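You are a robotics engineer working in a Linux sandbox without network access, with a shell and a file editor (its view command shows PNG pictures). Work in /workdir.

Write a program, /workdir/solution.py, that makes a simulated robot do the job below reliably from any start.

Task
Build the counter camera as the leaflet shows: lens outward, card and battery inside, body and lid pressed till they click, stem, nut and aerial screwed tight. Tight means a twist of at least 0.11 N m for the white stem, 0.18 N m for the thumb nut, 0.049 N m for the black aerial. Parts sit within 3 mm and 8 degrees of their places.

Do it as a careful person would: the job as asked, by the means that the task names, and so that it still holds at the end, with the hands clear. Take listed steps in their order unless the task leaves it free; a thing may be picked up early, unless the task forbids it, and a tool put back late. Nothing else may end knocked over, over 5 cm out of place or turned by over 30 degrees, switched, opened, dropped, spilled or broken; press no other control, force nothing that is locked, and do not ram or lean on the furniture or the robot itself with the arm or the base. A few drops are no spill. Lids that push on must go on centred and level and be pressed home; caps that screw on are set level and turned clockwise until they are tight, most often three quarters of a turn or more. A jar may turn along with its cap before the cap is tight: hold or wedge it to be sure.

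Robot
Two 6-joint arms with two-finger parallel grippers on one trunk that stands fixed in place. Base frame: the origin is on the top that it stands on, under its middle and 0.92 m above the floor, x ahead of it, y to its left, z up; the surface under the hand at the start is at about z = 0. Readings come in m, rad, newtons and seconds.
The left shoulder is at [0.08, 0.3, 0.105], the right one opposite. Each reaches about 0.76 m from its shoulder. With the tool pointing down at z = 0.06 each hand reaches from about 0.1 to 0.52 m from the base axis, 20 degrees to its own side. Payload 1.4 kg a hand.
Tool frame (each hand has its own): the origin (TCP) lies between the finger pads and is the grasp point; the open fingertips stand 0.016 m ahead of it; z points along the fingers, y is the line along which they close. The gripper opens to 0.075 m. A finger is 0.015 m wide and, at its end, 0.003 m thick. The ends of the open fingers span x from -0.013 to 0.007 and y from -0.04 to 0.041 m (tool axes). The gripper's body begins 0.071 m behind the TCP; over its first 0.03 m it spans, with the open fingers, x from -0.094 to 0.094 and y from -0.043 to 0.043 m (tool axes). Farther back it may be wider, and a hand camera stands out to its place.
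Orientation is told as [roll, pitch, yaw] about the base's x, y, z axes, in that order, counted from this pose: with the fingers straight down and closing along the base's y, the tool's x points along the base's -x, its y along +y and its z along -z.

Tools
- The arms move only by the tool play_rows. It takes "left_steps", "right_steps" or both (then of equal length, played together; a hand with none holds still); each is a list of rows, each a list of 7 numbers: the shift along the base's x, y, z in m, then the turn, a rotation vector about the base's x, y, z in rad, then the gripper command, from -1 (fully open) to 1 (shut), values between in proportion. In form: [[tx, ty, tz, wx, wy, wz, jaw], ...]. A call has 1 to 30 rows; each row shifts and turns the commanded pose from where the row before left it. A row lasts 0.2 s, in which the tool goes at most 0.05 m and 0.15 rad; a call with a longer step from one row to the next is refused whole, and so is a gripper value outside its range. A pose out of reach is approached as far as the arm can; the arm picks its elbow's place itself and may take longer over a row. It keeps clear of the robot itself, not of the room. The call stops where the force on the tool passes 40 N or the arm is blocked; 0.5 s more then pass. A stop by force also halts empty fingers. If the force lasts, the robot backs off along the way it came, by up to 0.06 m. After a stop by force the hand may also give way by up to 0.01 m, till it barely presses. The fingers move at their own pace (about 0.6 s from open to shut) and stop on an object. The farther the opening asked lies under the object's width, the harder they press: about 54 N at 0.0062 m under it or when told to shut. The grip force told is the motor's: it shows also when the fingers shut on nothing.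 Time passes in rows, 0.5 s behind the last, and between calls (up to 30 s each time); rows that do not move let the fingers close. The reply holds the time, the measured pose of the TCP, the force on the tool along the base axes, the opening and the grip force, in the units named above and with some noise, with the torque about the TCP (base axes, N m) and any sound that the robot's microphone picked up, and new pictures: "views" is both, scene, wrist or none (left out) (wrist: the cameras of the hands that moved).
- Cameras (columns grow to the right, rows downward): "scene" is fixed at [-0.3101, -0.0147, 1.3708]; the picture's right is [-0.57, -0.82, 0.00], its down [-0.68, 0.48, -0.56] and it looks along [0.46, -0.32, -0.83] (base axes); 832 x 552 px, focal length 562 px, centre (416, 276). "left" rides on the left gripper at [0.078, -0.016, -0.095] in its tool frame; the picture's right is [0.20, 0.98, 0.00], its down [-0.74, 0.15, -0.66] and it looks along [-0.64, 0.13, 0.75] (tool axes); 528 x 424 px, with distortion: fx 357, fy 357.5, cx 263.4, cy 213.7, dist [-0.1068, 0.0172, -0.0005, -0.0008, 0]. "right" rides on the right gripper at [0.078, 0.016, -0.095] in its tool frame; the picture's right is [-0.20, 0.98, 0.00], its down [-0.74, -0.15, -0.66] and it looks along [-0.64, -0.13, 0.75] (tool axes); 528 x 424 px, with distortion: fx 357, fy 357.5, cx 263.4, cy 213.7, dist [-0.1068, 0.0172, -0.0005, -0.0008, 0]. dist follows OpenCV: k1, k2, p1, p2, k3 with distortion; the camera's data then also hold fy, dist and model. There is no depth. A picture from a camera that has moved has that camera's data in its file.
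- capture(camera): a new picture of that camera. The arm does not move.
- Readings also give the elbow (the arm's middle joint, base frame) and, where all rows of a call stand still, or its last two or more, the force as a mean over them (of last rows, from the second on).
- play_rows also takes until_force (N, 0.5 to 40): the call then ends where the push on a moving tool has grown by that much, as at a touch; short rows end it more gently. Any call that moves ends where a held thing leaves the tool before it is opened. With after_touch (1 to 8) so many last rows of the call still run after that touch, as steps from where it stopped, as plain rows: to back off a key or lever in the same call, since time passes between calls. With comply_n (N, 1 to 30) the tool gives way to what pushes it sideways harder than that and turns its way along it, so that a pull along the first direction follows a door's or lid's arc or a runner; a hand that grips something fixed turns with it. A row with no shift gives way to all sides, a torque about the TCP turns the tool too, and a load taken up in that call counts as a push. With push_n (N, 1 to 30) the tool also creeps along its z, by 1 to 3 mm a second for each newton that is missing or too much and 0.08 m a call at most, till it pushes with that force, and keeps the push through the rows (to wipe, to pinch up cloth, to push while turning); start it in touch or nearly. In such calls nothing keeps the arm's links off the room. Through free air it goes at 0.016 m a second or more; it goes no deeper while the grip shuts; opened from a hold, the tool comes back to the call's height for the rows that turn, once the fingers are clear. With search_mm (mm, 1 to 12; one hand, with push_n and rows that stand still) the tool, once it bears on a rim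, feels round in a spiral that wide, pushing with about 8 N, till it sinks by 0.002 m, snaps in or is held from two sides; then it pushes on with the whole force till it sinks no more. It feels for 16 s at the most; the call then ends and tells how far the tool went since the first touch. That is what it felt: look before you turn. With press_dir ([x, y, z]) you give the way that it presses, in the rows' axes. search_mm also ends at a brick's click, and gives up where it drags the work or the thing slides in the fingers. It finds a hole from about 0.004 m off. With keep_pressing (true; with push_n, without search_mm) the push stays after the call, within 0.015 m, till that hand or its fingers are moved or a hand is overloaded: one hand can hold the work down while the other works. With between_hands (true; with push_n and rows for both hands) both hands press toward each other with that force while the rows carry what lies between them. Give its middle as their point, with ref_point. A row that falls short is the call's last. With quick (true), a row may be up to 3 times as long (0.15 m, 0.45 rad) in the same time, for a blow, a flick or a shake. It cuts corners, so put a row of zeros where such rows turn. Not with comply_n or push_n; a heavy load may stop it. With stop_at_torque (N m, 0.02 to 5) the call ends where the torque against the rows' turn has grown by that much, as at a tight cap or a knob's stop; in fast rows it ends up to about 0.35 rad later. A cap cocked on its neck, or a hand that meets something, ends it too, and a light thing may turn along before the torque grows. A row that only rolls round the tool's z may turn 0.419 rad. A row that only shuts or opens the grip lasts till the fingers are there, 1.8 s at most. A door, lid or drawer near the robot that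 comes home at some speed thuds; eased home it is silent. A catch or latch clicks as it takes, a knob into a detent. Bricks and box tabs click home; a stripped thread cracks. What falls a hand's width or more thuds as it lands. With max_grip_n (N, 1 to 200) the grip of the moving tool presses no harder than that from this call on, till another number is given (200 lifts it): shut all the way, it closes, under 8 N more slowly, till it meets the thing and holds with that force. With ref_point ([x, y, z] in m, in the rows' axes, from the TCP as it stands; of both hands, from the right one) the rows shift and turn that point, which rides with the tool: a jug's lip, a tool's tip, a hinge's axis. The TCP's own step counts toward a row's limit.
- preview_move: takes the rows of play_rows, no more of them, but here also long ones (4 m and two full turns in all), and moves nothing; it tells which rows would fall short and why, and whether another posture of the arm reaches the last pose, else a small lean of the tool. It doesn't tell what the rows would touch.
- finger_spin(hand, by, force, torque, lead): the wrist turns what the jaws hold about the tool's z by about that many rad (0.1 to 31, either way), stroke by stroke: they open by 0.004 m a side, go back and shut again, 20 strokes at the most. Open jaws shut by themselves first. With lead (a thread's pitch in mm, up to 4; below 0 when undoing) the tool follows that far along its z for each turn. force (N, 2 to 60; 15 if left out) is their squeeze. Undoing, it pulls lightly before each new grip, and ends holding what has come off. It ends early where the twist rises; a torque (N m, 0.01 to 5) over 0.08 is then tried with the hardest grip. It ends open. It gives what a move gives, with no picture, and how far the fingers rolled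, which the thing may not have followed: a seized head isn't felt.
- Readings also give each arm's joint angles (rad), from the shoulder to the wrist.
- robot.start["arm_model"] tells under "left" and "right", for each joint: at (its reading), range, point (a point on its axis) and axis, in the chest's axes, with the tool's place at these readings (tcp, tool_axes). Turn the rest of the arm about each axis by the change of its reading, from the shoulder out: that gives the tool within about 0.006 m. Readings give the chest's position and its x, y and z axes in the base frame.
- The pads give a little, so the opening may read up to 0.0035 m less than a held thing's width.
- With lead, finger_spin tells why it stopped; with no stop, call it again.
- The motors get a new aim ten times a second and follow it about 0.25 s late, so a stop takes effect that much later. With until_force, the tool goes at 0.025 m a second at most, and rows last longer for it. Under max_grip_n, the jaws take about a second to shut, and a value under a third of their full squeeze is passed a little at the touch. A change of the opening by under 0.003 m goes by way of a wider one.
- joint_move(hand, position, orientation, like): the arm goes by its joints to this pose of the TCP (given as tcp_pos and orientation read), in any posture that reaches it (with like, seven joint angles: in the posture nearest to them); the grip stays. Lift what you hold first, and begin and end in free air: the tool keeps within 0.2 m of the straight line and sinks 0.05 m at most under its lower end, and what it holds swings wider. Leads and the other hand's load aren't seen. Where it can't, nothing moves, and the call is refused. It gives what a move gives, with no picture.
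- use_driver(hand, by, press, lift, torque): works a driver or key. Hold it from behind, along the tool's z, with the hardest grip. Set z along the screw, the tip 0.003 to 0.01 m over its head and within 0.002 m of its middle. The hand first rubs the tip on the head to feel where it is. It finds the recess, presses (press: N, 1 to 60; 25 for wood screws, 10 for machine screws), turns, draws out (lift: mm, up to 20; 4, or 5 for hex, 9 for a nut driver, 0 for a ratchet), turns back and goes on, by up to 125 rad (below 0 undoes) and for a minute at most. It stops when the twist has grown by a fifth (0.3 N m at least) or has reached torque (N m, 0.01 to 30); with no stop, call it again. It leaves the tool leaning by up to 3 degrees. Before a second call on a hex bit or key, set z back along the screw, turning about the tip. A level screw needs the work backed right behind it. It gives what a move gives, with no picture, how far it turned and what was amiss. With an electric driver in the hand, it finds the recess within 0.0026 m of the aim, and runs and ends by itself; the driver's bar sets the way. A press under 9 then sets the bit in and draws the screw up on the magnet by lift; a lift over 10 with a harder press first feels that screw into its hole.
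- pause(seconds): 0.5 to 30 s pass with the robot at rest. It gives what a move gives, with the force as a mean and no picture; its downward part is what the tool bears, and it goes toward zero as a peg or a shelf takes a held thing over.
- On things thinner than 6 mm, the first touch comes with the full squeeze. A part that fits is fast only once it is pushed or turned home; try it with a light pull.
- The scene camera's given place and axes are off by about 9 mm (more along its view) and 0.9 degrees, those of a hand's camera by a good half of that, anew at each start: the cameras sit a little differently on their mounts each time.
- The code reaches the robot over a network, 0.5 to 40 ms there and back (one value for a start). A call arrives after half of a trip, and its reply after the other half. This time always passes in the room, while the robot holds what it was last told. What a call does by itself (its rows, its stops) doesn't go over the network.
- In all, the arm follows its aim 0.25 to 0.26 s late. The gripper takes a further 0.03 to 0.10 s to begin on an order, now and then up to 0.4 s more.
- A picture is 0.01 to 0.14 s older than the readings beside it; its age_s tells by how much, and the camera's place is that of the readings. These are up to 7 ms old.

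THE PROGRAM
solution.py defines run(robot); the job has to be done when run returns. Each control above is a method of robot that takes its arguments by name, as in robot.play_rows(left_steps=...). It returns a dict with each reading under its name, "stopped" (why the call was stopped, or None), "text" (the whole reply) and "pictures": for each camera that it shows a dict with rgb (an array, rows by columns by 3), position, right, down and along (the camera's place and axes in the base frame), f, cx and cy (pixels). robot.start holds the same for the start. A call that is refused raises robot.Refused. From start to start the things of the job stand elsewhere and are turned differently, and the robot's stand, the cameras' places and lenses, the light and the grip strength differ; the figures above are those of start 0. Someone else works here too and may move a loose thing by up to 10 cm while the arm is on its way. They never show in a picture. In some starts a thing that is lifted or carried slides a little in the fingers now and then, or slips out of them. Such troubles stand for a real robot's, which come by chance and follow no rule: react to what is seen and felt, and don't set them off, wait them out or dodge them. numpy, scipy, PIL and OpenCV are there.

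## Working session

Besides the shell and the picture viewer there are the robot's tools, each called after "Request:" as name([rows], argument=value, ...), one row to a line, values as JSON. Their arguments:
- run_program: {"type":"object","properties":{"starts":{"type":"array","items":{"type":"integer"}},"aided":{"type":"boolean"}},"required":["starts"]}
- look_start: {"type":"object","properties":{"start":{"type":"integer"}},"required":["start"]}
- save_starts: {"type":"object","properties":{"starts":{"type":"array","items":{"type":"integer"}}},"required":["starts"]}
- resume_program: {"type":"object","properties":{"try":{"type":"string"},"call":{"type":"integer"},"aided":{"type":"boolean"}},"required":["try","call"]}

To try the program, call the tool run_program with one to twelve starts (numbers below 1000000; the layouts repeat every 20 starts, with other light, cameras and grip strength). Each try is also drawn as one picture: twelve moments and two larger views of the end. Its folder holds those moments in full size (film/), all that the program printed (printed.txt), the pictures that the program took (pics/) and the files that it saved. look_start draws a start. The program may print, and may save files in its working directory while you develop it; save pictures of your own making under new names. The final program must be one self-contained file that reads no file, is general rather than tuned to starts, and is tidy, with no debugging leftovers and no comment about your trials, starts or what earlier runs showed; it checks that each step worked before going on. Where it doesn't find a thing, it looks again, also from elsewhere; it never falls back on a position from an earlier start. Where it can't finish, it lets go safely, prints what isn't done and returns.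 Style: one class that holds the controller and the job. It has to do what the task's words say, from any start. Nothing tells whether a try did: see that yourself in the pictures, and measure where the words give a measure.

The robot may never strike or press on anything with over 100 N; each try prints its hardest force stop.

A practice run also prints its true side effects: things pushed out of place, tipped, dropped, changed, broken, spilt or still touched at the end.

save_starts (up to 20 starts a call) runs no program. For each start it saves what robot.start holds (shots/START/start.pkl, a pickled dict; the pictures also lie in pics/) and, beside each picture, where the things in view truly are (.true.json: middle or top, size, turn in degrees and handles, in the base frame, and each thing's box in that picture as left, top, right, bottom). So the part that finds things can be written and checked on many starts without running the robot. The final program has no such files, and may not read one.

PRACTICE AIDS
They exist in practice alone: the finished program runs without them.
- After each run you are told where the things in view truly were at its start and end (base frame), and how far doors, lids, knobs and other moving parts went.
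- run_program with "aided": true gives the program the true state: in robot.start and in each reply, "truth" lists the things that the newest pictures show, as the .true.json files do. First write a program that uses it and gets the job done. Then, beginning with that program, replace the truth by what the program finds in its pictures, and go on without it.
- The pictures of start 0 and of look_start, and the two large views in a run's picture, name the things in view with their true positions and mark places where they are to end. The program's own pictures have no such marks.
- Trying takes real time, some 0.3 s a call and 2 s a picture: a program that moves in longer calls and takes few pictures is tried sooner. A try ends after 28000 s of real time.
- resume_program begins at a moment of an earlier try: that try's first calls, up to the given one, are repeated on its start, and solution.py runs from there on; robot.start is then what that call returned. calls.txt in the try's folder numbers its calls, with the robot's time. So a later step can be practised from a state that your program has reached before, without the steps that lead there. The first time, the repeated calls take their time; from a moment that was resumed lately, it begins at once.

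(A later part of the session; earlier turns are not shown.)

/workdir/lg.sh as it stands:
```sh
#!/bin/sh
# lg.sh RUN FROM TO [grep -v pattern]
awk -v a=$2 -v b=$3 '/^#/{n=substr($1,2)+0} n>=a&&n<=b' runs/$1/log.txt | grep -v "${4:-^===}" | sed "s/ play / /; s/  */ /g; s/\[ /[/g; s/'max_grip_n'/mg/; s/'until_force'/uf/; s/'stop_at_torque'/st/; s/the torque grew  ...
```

```bash
cd /workdir; ls runs; cat runs/016*/log.txt | grep -v "^#" | cut -c1-200 | head -120
```

```text
002_start0
003_start0
004_start0
004_start1
004_start8
005_start0
005_start12
005_start16
005_start23
005_start8
005_start9
006_start18
006_start5
007_start18
008_start12
008_start8
009_start12
009_start8
010_start12
011_start12
012_start12
013_start12
014_start12
015_start20
015_start21
015_start22
015_start23
015_start24
015_start25
015_start26
015_start27
016_start27
TW 0.00 read -0.01 tool 134.9 foot -69.0 stem -117.0 arm -142.0 nut 46.0 [0.29, 0.086, 0.104]
TW -0.10 read -0.02 tool 135.1 foot -69.0 stem -117.0 arm -142.0 nut 46.0 [0.29, 0.086, 0.104]
TW -0.20 read -0.07 tool 135.2 foot -69.0 stem -117.0 arm -142.0 nut 46.0 [0.29, 0.086, 0.104]
TW -0.30 read -0.12 tool 135.9 foot -69.0 stem -116.0 arm -142.0 nut 46.0 [0.29, 0.086, 0.104]
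TW -0.40 read -0.14 tool 137.0 foot -69.0 stem -115.0 arm -141.0 nut 47.0 [0.289, 0.085, 0.104]
TW -0.50 read -0.12 tool 138.5 foot -69.0 stem -114.0 arm -139.0 nut 49.0 [0.288, 0.085, 0.104]
TW -0.60 read -0.15 tool 140.8 foot -68.0 stem -112.0 arm -137.0 nut 51.0 [0.287, 0.084, 0.104]
TW 0.00 read 0.00 tool 140.7 foot -68.0 stem -112.0 arm -137.0 nut 51.0 [0.287, 0.084, 0.104]
TW 0.20 read 0.13 tool 140.4 foot -69.0 stem -112.0 arm -138.0 nut 51.0 [0.287, 0.084, 0.104]
TW 0.30 read 0.16 tool 139.9 foot -69.0 stem -113.0 arm -138.0 nut 51.0 [0.288, 0.084, 0.104]
TW 0.30 read 0.12 tool 139.4 foot -69.0 stem -113.0 arm -138.0 nut 50.0 [0.288, 0.084, 0.104]
TW 0.40 read 0.16 tool 138.6 foot -69.0 stem -114.0 arm -139.0 nut 49.0 [0.288, 0.085, 0.104]
TW 0.40 read 0.15 tool 137.7 foot -69.0 stem -115.0 arm -140.0 nut 49.0 [0.289, 0.085, 0.104]
TW 0.00 read 0.01 tool 137.9 foot -69.0 stem -115.0 arm -140.0 nut 49.0 [0.289, 0.085, 0.104]
TW -0.10 read -0.02 tool 138.0 foot -69.0 stem -114.0 arm -140.0 nut 49.0 [0.289, 0.085, 0.104]
TW -0.20 read -0.08 tool 138.2 foot -69.0 stem -114.0 arm -140.0 nut 49.0 [0.289, 0.085, 0.104]
TW -0.30 read -0.11 tool 138.7 foot -69.0 stem -114.0 arm -139.0 nut 49.0 [0.288, 0.085, 0.104]
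TW -0.40 read -0.08 tool 139.6 foot -69.0 stem -113.0 arm -139.0 nut 50.0 [0.288, 0.084, 0.104]
TW -0.50 read -0.14 tool 141.3 foot -69.0 stem -112.0 arm -137.0 nut 52.0 [0.287, 0.084, 0.104]
TW -0.60 read -0.11 tool 143.4 foot -69.0 stem -110.0 arm -135.0 nut 54.0 [0.286, 0.083, 0.104]
TW 0.00 read 0.03 tool 143.2 foot -69.0 stem -110.0 arm -135.0 nut 54.0 [0.286, 0.083, 0.104]
TW 0.20 read 0.11 tool 142.9 foot -69.0 stem -110.0 arm -135.0 nut 54.0 [0.286, 0.083, 0.104]
TW 0.30 read 0.14 tool 142.3 foot -69.0 stem -111.0 arm -136.0 nut 53.0 [0.286, 0.083, 0.104]
TW 0.30 read 0.13 tool 141.7 foot -69.0 stem -111.0 arm -137.0 nut 53.0 [0.287, 0.083, 0.104]
TW 0.60 read 0.16 tool 139.6 foot -69.0 stem -113.0 arm -139.0 nut 50.0 [0.288, 0.084, 0.104]
TW 0.60 read 0.13 tool 137.4 foot -69.0 stem -115.0 arm -141.0 nut 48.0 [0.289, 0.085, 0.104]
TW 0.00 read 0.03 tool 137.5 foot -69.0 stem -115.0 arm -141.0 nut 48.0 [0.289, 0.085, 0.104]
TW -0.10 read -0.06 tool 137.6 foot -69.0 stem -115.0 arm -141.0 nut 48.0 [0.289, 0.085, 0.104]
TW -0.20 read -0.06 tool 137.8 foot -69.0 stem -115.0 arm -141.0 nut 48.0 [0.289, 0.085, 0.104]
TW -0.30 read -0.08 tool 138.2 foot -69.0 stem -115.0 arm -140.0 nut 49.0 [0.289, 0.085, 0.104]
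TW -0.40 read -0.10 tool 139.2 foot -69.0 stem -114.0 arm -140.0 nut 50.0 [0.288, 0.085, 0.104]
TW -0.50 read -0.12 tool 140.8 foot -69.0 stem -113.0 arm -138.0 nut 51.0 [0.288, 0.084, 0.104]
TW -0.60 read -0.12 tool 143.1 foot -69.0 stem -111.0 arm -136.0 nut 54.0 [0.287, 0.083, 0.104]
TW 0.00 read -0.02 tool 142.8 foot -69.0 stem -111.0 arm -136.0 nut 54.0 [0.287, 0.083, 0.104]
TW 0.20 read 0.09 tool 142.5 foot -69.0 stem -111.0 arm -136.0 nut 53.0 [0.287, 0.083, 0.104]
TW 0.30 read 0.16 tool 142.0 foot -69.0 stem -111.0 arm -137.0 nut 53.0 [0.287, 0.083, 0.104]
TW 0.30 read 0.15 tool 141.5 foot -69.0 stem -112.0 arm -137.0 nut 52.0 [0.287, 0.084, 0.104]
TW 0.80 read 0.13 tool 138.1 foot -69.0 stem -115.0 arm -141.0 nut 49.0 [0.289, 0.085, 0.104]
TW 0.80 read 0.13 tool 134.8 foot -69.0 stem -118.0 arm -144.0 nut 46.0 [0.291, 0.087, 0.104]
TW 0.00 read 0.05 tool 134.9 foot -69.0 stem -118.0 arm -144.0 nut 46.0 [0.291, 0.087, 0.104]
TW -0.10 read -0.05 tool 135.1 foot -69.0 stem -118.0 arm -144.0 nut 46.0 [0.291, 0.087, 0.104]
TW -0.20 read -0.08 tool 135.3 foot -69.0 stem -118.0 arm -144.0 nut 46.0 [0.291, 0.087, 0.104]
TW -0.30 read -0.13 tool 135.8 foot -69.0 stem -118.0 arm -143.0 nut 46.0 [0.291, 0.087, 0.104]
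TW -0.40 read -0.13 tool 136.7 foot -69.0 stem -117.0 arm -143.0 nut 47.0 [0.29, 0.086, 0.104]
TW -0.50 read -0.12 tool 138.0 foot -69.0 stem -116.0 arm -141.0 nut 49.0 [0.29, 0.086, 0.104]
TW -0.60 read -0.12 tool 140.1 foot -69.0 stem -114.0 arm -140.0 nut 51.0 [0.289, 0.085, 0.104]
TW 0.00 read -0.01 tool 139.9 foot -69.0 stem -114.0 arm -140.0 nut 51.0 [0.289, 0.085, 0.104]
TW 0.20 read 0.13 tool 139.7 foot -69.0 stem -114.0 arm -140.0 nut 50.0 [0.289, 0.085, 0.104]
TW 0.30 read 0.11 tool 139.2 foot -69.0 stem -115.0 arm -140.0 nut 50.0 [0.289, 0.085, 0.104]
TW 0.30 read 0.13 tool 138.9 foot -69.0 stem -115.0 arm -140.0 nut 50.0 [0.289, 0.085, 0.104]
TW 1.00 read 0.18 tool 134.3 foot -69.0 stem -119.0 arm -145.0 nut 45.0 [0.291, 0.087, 0.104]
TW 1.00 read 0.27 tool 131.0 foot -69.0 stem -120.0 arm -146.0 nut 42.0 [0.292, 0.088, 0.104]
TW 0.00 read 0.04 tool 131.1 foot -69.0 stem -120.0 arm -146.0 nut 42.0 [0.292, 0.088, 0.104]
TW -0.10 read -0.02 tool 131.2 foot -69.0 stem -120.0 arm -146.0 nut 42.0 [0.292, 0.088, 0.104]
TW -0.20 read -0.07 tool 131.4 foot -69.0 stem -120.0 arm -146.0 nut 42.0 [0.292, 0.088, 0.104]
TW -0.30 read -0.13 tool 132.0 foot -69.0 stem -120.0 arm -145.0 nut 43.0 [0.292, 0.087, 0.104]
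TW -0.40 read -0.11 tool 132.9 foot -69.0 stem -119.0 arm -144.0 nut 43.0 [0.291, 0.087, 0.104]
TW -0.50 read -0.13 tool 134.4 foot -69.0 stem -118.0 arm -143.0 nut 45.0 [0.291, 0.087, 0.104]
TW -0.60 read -0.14 tool 136.5 foot -69.0 stem -116.0 arm -141.0 nut 47.0 [0.289, 0.086, 0.104]
TW 0.00 read -0.02 tool 136.3 foot -69.0 stem -116.0 arm -141.0 nut 47.0 [0.289, 0.086, 0.104]
TW 0.20 read 0.11 tool 136.0 foot -69.0 stem -116.0 arm -141.0 nut 47.0 [0.289, 0.086, 0.104]
TW 0.30 read 0.16 tool 135.8 foot -69.0 stem -116.0 arm -141.0 nut 47.0 [0.29, 0.086, 0.104]
TW 0.30 read 0.12 tool 135.4 foot -69.0 stem -116.0 arm -142.0 nut 46.0 [0.29, 0.086, 0.104]
TW 1.30 read 0.29 tool 130.2 foot -69.0 stem -120.0 arm -146.0 nut 41.0 [0.292, 0.088, 0.104]
TW 1.30 read 0.34 tool 125.1 foot -69.0 stem -120.0 arm -146.0 nut 36.0 [0.292, 0.088, 0.104]
TW 0.00 read 0.07 tool 125.3 foot -69.0 stem -120.0 arm -146.0 nut 36.0 [0.292, 0.088, 0.104]
```

```bash
cd /workdir; W=170 ./lg.sh 015_start24 695 860 "look" | head -190
```

```text
#695 r n4 [292.7 -33.7 224.2] F[-2 -2 -4] M-0.01 w0.1 g6 
DONE lid [296 -34 177] y-89 | true [306, -35, 177] -90.0 0 rise 1.6
=== snapshot aerial call 695 cpu302
PICK 695 left aerial yaw 45 pitch 40
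#696 l n16 [392.1 209.5 91.3] F[-2 -1 -1] M0.00 w74.7 g0 
#697 l n1 [391.8 210.4 90.5] F[-1 -0 -1] M-0.01 w30.8 g0 
#699 l n1 [393.7 211.8 90.2] F[0 0 0] M-0.02 w29.0 g0 
#700 l n5 [394.2 211 46.2] F[-2 1 -1] M-0.02 w29.0 g0 {uf: 15} 
#702 l n1 [394.2 211.9 44 ] F[-1 0 0] M0.00 w29.0 g0 
#703 l n1 [394.4 213.2 42.2] F[3 0 0] M-0.01 w13.3 g17 {mg: 20} 
#704 l n3 [394 213.3 66.7] F[-0 -0 -1] M0.04 w13.2 g17 
#705 l n1 [393.8 213 71.5] F[-1 0 -1] M0.00 w13.2 g17 
#706 r n12 [321.7 -372 243.4] F[1 0 1] M0.00 w0.1 g6 
#707 l n16 [334.4 -30.3 220.8] F[1 0 0] M-0.02 w13.2 g17 
#709 r n13 [308.4 -89.2 201.9] F[0 -0 -1] M-0.02 w75.1 g0 
#712 l n3 [333.9 -32.7 215.1] F[0 -0 1] M0.02 w13.2 g17 
#715 l n1 [333.5 -32.9 213.9] F[2 -3 3] M0.03 w13.2 g16 
#716 l n1 [332.2 -34.8 213.3] F[0 -0 1] M-0.02 w13.2 g16 
#717 l n1 [332 -34.9 212.2] F[-0 2 -2] M-0.04 w13.2 g16 
#720 l n1 [332.2 -33.1 214.8] F[-1 1 -1] M-0.05 w13.2 g17 
#721 l n1 [332 -33.5 214.7] F[1 0 0] M0.00 w13.2 g17 
#722 l n1 [331.6 -34.6 212.4] F[-3 2 -4] M0.01 w13.2 g16 
#723 l n4 [334.2 -33.3 206.9] F[1 -2 2] M0.01 w13.2 g16 
FEEL 722 aerial [1.4 -2.6 13.9 -8.6 2.6 -8.9] True 1 -> [0 0 8.4]
#724 l n2 [333.9 -33.4 201.8] F[1 -1 2] M0.03 w13.2 g16 {uf: 12} heard: pop
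HEARD 724 ['pop'] 1
#727 l n1 [334.6 -33 201.6] F[-0 -1 1] M0.03 w20.3 g0 
#728 l n5 [334.6 -34.4 246.9] F[-2 2 -2] M0.04 w20.3 g0 
#731 l n16 [322.3 369.2 236 ] F[2 -0 1] M0.02 w20.3 g0 
#732 r n18 [332.4 -33.1 272.4] F[2 1 2] M-0.01 w75.1 g0 
#733 r n1 [332.6 -33.4 271.2] F[-1 -1 -2] M-0.02 w25.8 g0 
#734 l n23 [330.1 65.1 229.3] F[-0 0 -0] M0.02 w75.0 g0 
#737 r n7 [333.1 -33.5 204.2] F[1 1 3] M-0.01 w25.8 g0 {uf: 15} 
#738 r n7 [331 -32.5 204.1] F[-3 -0 -4] M-0.07 w25.8 g0 
#739 r n1 [333 -32 205.2] F[-1 -0 -1] M-0.03 w25.8 g0 
#740 r n1 [333.1 -31.5 205.2] F[1 1 2] M-0.01 w13.9 g10 {mg: 12.0} 
#741 r n12 [334.2 -33.3 204.7] F[-1 -2 -1] M0.05 w13.9 g9 {st: 0.074} 
#742 r n1 [334.7 -33 205.3] F[0 1 1] M0.01 w23.6 g0 
#743 r n13 [331.8 -30.6 204.6] F[-1 0 -0] M-0.07 w23.6 g0 
stroke 743 aerial 7 False sq12 rise 4.0 foot 9.0
#746 r n1 [332.6 -34.8 203.4] F[2 1 2] M-0.01 w23.6 g0 
#747 r n1 [332.4 -36 201.1] F[1 0 0] M0.04 w23.6 g0 
#748 r n1 [332.3 -36.3 201.3] F[-1 0 0] M-0.01 w13.4 g9 {mg: 12.0} 
#749 r n12 [331.8 -34.9 200.4] F[1 2 1] M0.10 w13.4 g10 {st: 0.074} 
#750 r n1 [332.6 -37.4 200.3] F[0 0 -0] M0.01 w23.2 g0 
#751 r n13 [331 -36.1 201.4] F[-2 -1 -2] M0.00 w23.2 g0 
stroke 751 aerial 7 False sq12 rise 4.2 foot 9.0
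#754 r n1 [331.5 -36.5 205.6] F[-2 -0 -2] M-0.04 w23.2 g0 
#755 r n1 [331.8 -36.5 205.6] F[0 0 0] M0.00 w13.3 g10 {mg: 12.0} 
#756 r n12 [330.5 -35 204.9] F[-2 -3 1] M-0.01 w13.2 g11 {st: 0.074} 
#757 r n1 [331.3 -35.4 204.8] F[0 -1 -0] M0.02 w23.4 g0 
#758 r n13 [330.5 -35.5 205.4] F[-5 -1 -4] M0.01 w23.4 g0 
stroke 758 aerial 7 False sq12 rise 3.7 foot 9.0
#761 r n1 [333.5 -34.2 204.7] F[1 -0 0] M0.02 w23.4 g0 
#762 r n1 [333.7 -33.3 203.1] F[0 0 0] M-0.02 w23.4 g0 
#763 r n1 [333.7 -33.2 201 ] F[-0 0 -1] M-0.02 w13.4 g11 {mg: 12.0} 
#764 r n12 [333.6 -32.8 200.1] F[-0 0 1] M0.01 w13.3 g11 {st: 0.074} 
#765 r n1 [334.4 -32.6 199.8] F[-1 -2 -1] M0.01 w23.3 g0 
#766 r n13 [332.7 -31.1 199.7] F[-2 -0 -2] M-0.02 w23.3 g0 
stroke 766 aerial 7 False sq12 rise 1.0 foot 9.0
#769 r n1 [333.8 -31.6 203.8] F[0 1 1] M-0.06 w23.3 g0 
#770 r n1 [333.4 -31.8 203.3] F[-0 0 -1] M0.01 w13.5 g12 {mg: 12.0} 
#771 r n12 [334.8 -33.5 203 ] F[-3 -3 -0] M0.05 w13.5 g11 {st: 0.074} 
#772 r n1 [333.6 -33.5 202.4] F[-0 -1 -1] M0.00 w23.5 g0 
#773 r n13 [331.6 -31.8 203.3] F[-2 -1 -2] M-0.03 w23.5 g0 
stroke 773 aerial 7 False sq12 rise 1.3 foot 9.0
#776 r n1 [332.7 -31.2 202.9] F[-1 -1 -1] M0.02 w23.5 g0 
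#777 r n1 [333.2 -32 203 ] F[-1 -0 -0] M0.01 w23.5 g0 
#778 r n1 [333.4 -32.1 203.1] F[-1 0 0] M0.03 w13.5 g11 {mg: 12.0} 
#779 r n12 [334.7 -32.9 203.4] F[2 2 2] M0.09 w13.5 g11 {st: 0.074} 
#780 r n1 [334.8 -32.9 203.1] F[0 -1 0] M0.02 w23.4 g0 
#781 r n13 [332.9 -31.4 203.1] F[-0 1 -0] M-0.06 w23.4 g0 
stroke 781 aerial 7 False sq12 rise 1.0 foot 9.0
#784 r n1 [333.9 -32.2 202.4] F[-4 -0 -3] M0.05 w23.4 g0 
#785 r n1 [333.8 -32.4 202.3] F[-0 -0 1] M0.01 w13.5 g10 {mg: 14.0} 
#786 r n12 [334.4 -34.1 202.1] F[-2 -2 -0] M0.06 w13.5 g10 {st: 0.074} 
#787 r n1 [334.4 -34 202 ] F[2 1 2] M0.04 w23.5 g0 
#788 r n13 [331.8 -31.4 201.7] F[-3 -1 -2] M-0.02 w23.5 g0 
stroke 788 aerial 7 False sq14 rise 0.7 foot 9.0
#791 r n1 [333.5 -32.3 202.9] F[-2 -1 -2] M-0.04 w23.5 g0 
#792 r n1 [333.1 -31.7 202.6] F[-0 -1 0] M0.00 w13.1 g16 {mg: 17.5} 
#793 r n12 [334.2 -32.7 202 ] F[-1 -1 0] M0.02 w13.1 g16 {st: 0.074} 
#794 r n1 [334.5 -33 201.6] F[1 1 1] M0.02 w23.1 g0 
#795 r n13 [332.3 -30.3 203.3] F[0 1 0] M-0.03 w23.1 g0 
stroke 795 aerial 7 False sq18 rise 0.5 foot 9.0
#798 r n1 [333.6 -32.4 202.8] F[-1 1 -0] M-0.04 w23.1 g0 
#799 r n1 [332.9 -32.1 202.9] F[1 0 1] M0.05 w12.8 g17 {mg: 21.0} 
#800 r n12 [334.1 -33.5 202.3] F[-2 -3 -1] M0.02 w12.8 g18 {st: 0.074} 
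#801 r n1 [334.3 -33.4 201.8] F[1 -0 -1] M-0.01 w22.9 g0 
#802 r n13 [332.1 -31.2 202.4] F[-3 -2 -2] M-0.03 w22.9 g0 
stroke 802 aerial 7 False sq21 rise 0.2 foot 9.0
#805 r n1 [333.6 -31.7 202.2] F[-0 -0 -1] M-0.02 w22.9 g0 
#806 r n1 [333.4 -31.9 202.4] F[2 1 2] M0.00 w13.2 g17 {mg: 24.0} 
#807 r n12 [334.4 -33.5 201.8] F[-1 -3 0] M0.06 w13.1 g22 {st: 0.074} 
#808 r n1 [333.9 -33.9 201.6] F[0 -1 -2] M-0.01 w23.2 g0 
#809 r n13 [330.9 -30.6 201.8] F[-2 -0 -2] M-0.03 w23.2 g0 
stroke 809 aerial 7 False sq24 rise -0.1 foot 9.0
#812 r n1 [333.4 -31.5 202.8] F[-5 -1 -4] M-0.02 w23.2 g0 
#813 r n1 [332.9 -31.3 202.8] F[-1 -1 0] M0.02 w13.0 g18 {mg: 24.0} 
#814 r n12 [334.3 -32.5 202.2] F[-2 -3 0] M0.10 w12.9 g22 {st: 0.074} 
#815 r n1 [334 -33.2 201.9] F[-0 -1 -0] M0.02 w22.9 g0 
#816 r n13 [332.3 -31 201.7] F[-3 -0 -3] M-0.04 w22.9 g0 
stroke 816 aerial 7 False sq24 rise -0.4 foot 9.0
#819 r n1 [332.5 -30.6 201.5] F[0 1 -0] M0.03 w22.9 g0 
#820 r n1 [333.6 -31.9 202.5] F[4 2 2] M0.03 w22.9 g0 
#821 r n1 [333.5 -32.5 202 ] F[-1 0 0] M-0.01 w13.2 g17 {mg: 24.0} 
#822 r n12 [333.5 -33.8 202 ] F[-0 1 1] M-0.01 w13.1 g22 {st: 0.074} STOP 12 (right): TQ
#823 r n1 [333.7 -33.8 201.9] F[-0 -0 0] M0.02 w22.9 g0 
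#824 r n13 [331 -31.1 202.2] F[-4 -1 -3] M-0.06 w22.9 g0 
stroke 824 aerial 7 False sq24 rise -0.6 foot 9.0
#827 r n1 [332 -31 202] F[0 -0 -1] M-0.02 w22.9 g0 
#828 r n1 [333.2 -32 201.8] F[-1 -0 -0] M-0.02 w22.9 g0 
#829 r n1 [333.3 -32.1 201.8] F[-0 -0 -0] M-0.01 w12.8 g24 {mg: 24.0} 
#830 r n12 [334.3 -33.4 201.7] F[-3 -0 -1] M-0.12 w12.8 g23 {st: 0.074} STOP 3 (right): TQ
#831 r n1 [334.2 -33.1 201.8] F[0 0 -0] M-0.01 w22.8 g0 
#832 r n1 [330.2 -31.4 202.7] F[-2 -0 -1] M-0.01 w22.8 g0 
stroke 832 aerial 7 True sq24 rise -0.6 foot 9.0
#835 r n1 [332.7 -31.7 202.6] F[-2 -1 -1] M-0.05 w22.8 g0 
#836 r n1 [332.6 -31.9 202.6] F[-1 -1 1] M-0.07 w13.2 g24 {mg: 24.0} 
#837 r n12 [334.3 -32.3 202.6] F[-1 -1 1] M-0.09 w13.0 g23 {st: 0.074} STOP 3 (right): TQ
#838 r n1 [333.9 -32.1 202.5] F[0 -0 0] M0.02 w23.0 g0 
#839 r n1 [329.7 -31.1 202.9] F[0 1 -1] M-0.02 w23.0 g0 
stroke 839 aerial 7 True sq24 rise -0.6 foot 9.0
#842 r n7 [333.2 -34.6 203.2] F[2 1 0] M0.04 w23.0 g0 
#843 r n8 [331.9 -35.4 274.5] F[-3 -1 -5] M-0.05 w23.0 g0 
#844 r n12 [293.1 -34.6 210.8] F[1 1 2] M0.06 w23.0 g0 
#845 join r n0 [293.6 -34.2 209.3] F[-1 -1 -0] M0.04 w23.0 g0 
#846 r n1 [293.8 -35.1 207.1] F[-0 0 0] M0.02 w0.0 g11 
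#848 r n2 [293 -34.3 196.8] F[1 2 1] M0.03 w0.0 g11 
#849 r n1 [293.1 -33.8 196.2] F[-0 0 2] M0.04 w0.0 g11 
#850 r n2 [293.3 -34.2 194.7] F[-2 -1 4] M0.01 w0.0 g11 heard: snap
HEARD 850 ['snap'] 2
#851 r n2 [293.3 -34 195.4] F[0 -0 2] M0.02 w0.0 g12 
#852 r n4 [293.1 -34 225.1] F[-1 -0 -2] M-0.02 w0.0 g11 
DONE aerial [331 -33 210] y-90 | true [344, -35, 209] -42.0 0 rise -0.0
PRINT The camera is built.
#853 l n23 [324 369.6 234.2] F[0 -1 -0] M-0.03 w75.0 g0 
#854 r n14 [319.2 -370 241.6] F[-0 -1 -0] M0.04 w0.0 g12 
```

```bash
cd /workdir; cp -r src src_old3; cat patch2.py; ls runs/015_start27 | grep -v "ov_\|snap" ; cat t4.py; grep -h FEEL runs/015*/log.txt | cut -c1-110 | awk '{print $3}' | sort | uniq -c; grep -h DONE runs/015*/log.txt | awk '{print $2,$NF}' | sort | awk '{a[$1]=a[$1]" "$2} END{for(k in a)print k,a[k]}'
```

```text
import re
def sub(f,a,b,n=1):
    s=open('src/'+f).read(); assert s.count(a)>=1,(f,a); open('src/'+f,'w').write(s.replace(a,b) if n==0 else s.replace(a,b,n))
def cut(f,a,b,new):
    s=open('src/'+f).read(); i=s.index(a); j=s.index(b,i) if b else len(s); open('src/'+f,'w').write(s[:i]+new+s[j:])
calls.txt
film
film.png
log.txt
pics
printed.txt
solution.py
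from devx import *
import os,glob;os.chdir('/tmp')
for s in (20,22,23,24,25,27):
    fs=sorted(glob.glob(f'/workdir/runs/015_start{s}/snap_*.pkl'));f=f'/workdir/runs/015_start{s}/snap_lid.pkl'
    c=Dev.restore(Record(),f)
    for a in c.arms.values():a.links=a.links[1:];a.centres=a.centres[1:];a.radii=a.radii[1:]
    for k in('lid','aerial'):c.take_seated(k,0,(1,1,1,1,1,1))
    out=[]
    for nm,z,w,ps in(('nut',99,29,(0,20,30,40,50,60,70)),('stem',60,22,(40,50,60,70,80))):
        yaws,pit=np.array(list(itertools.product(np.arange(24)*15*DEG,np.array(ps)*DEG))).T
        T=c.where('stem')@lifted(z*MM)@pointing(yaws,pit)@pose(-PAD)
        tools=T@lifted(np.array([0,-20,-40])*MM)[:,None]
        for h in SIDE:
            e=c.ease(h,tools,(w+10)*MM,c.surroundings(without=['nut']*(nm=='nut'))).reshape(24,-1)
            out.append('%s %s %s'%(nm,h[0],(e>.1).sum(0)))
    print(s,'bearing %.0f'%(heading(c.where('arm'))/DEG),*out)
      4 aerial
      8 arm
      6 battery
      6 body
      6 card
     11 lid
     11 nut
     12 stem
battery  -0.7 -0.8 -0.8 -0.9 -1.0 -1.4
nut  0.0 0.0 0.0 0.0 0.0 0.0 0.0
lid  1.4 1.6 1.7 1.9
body  -0.7 0.3 0.4 0.4 0.8 1.4
arm  -2.7 -2.8 -3.1 -3.1 -3.6 -4.2 0.0
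card  -0.6 -0.7 -0.8 -0.9 -1.0 -1.0
aerial  -0.0 1.2
stem  -0.0 -0.0 -0.0 0.0 0.0 0.0 0.0 0.0
```

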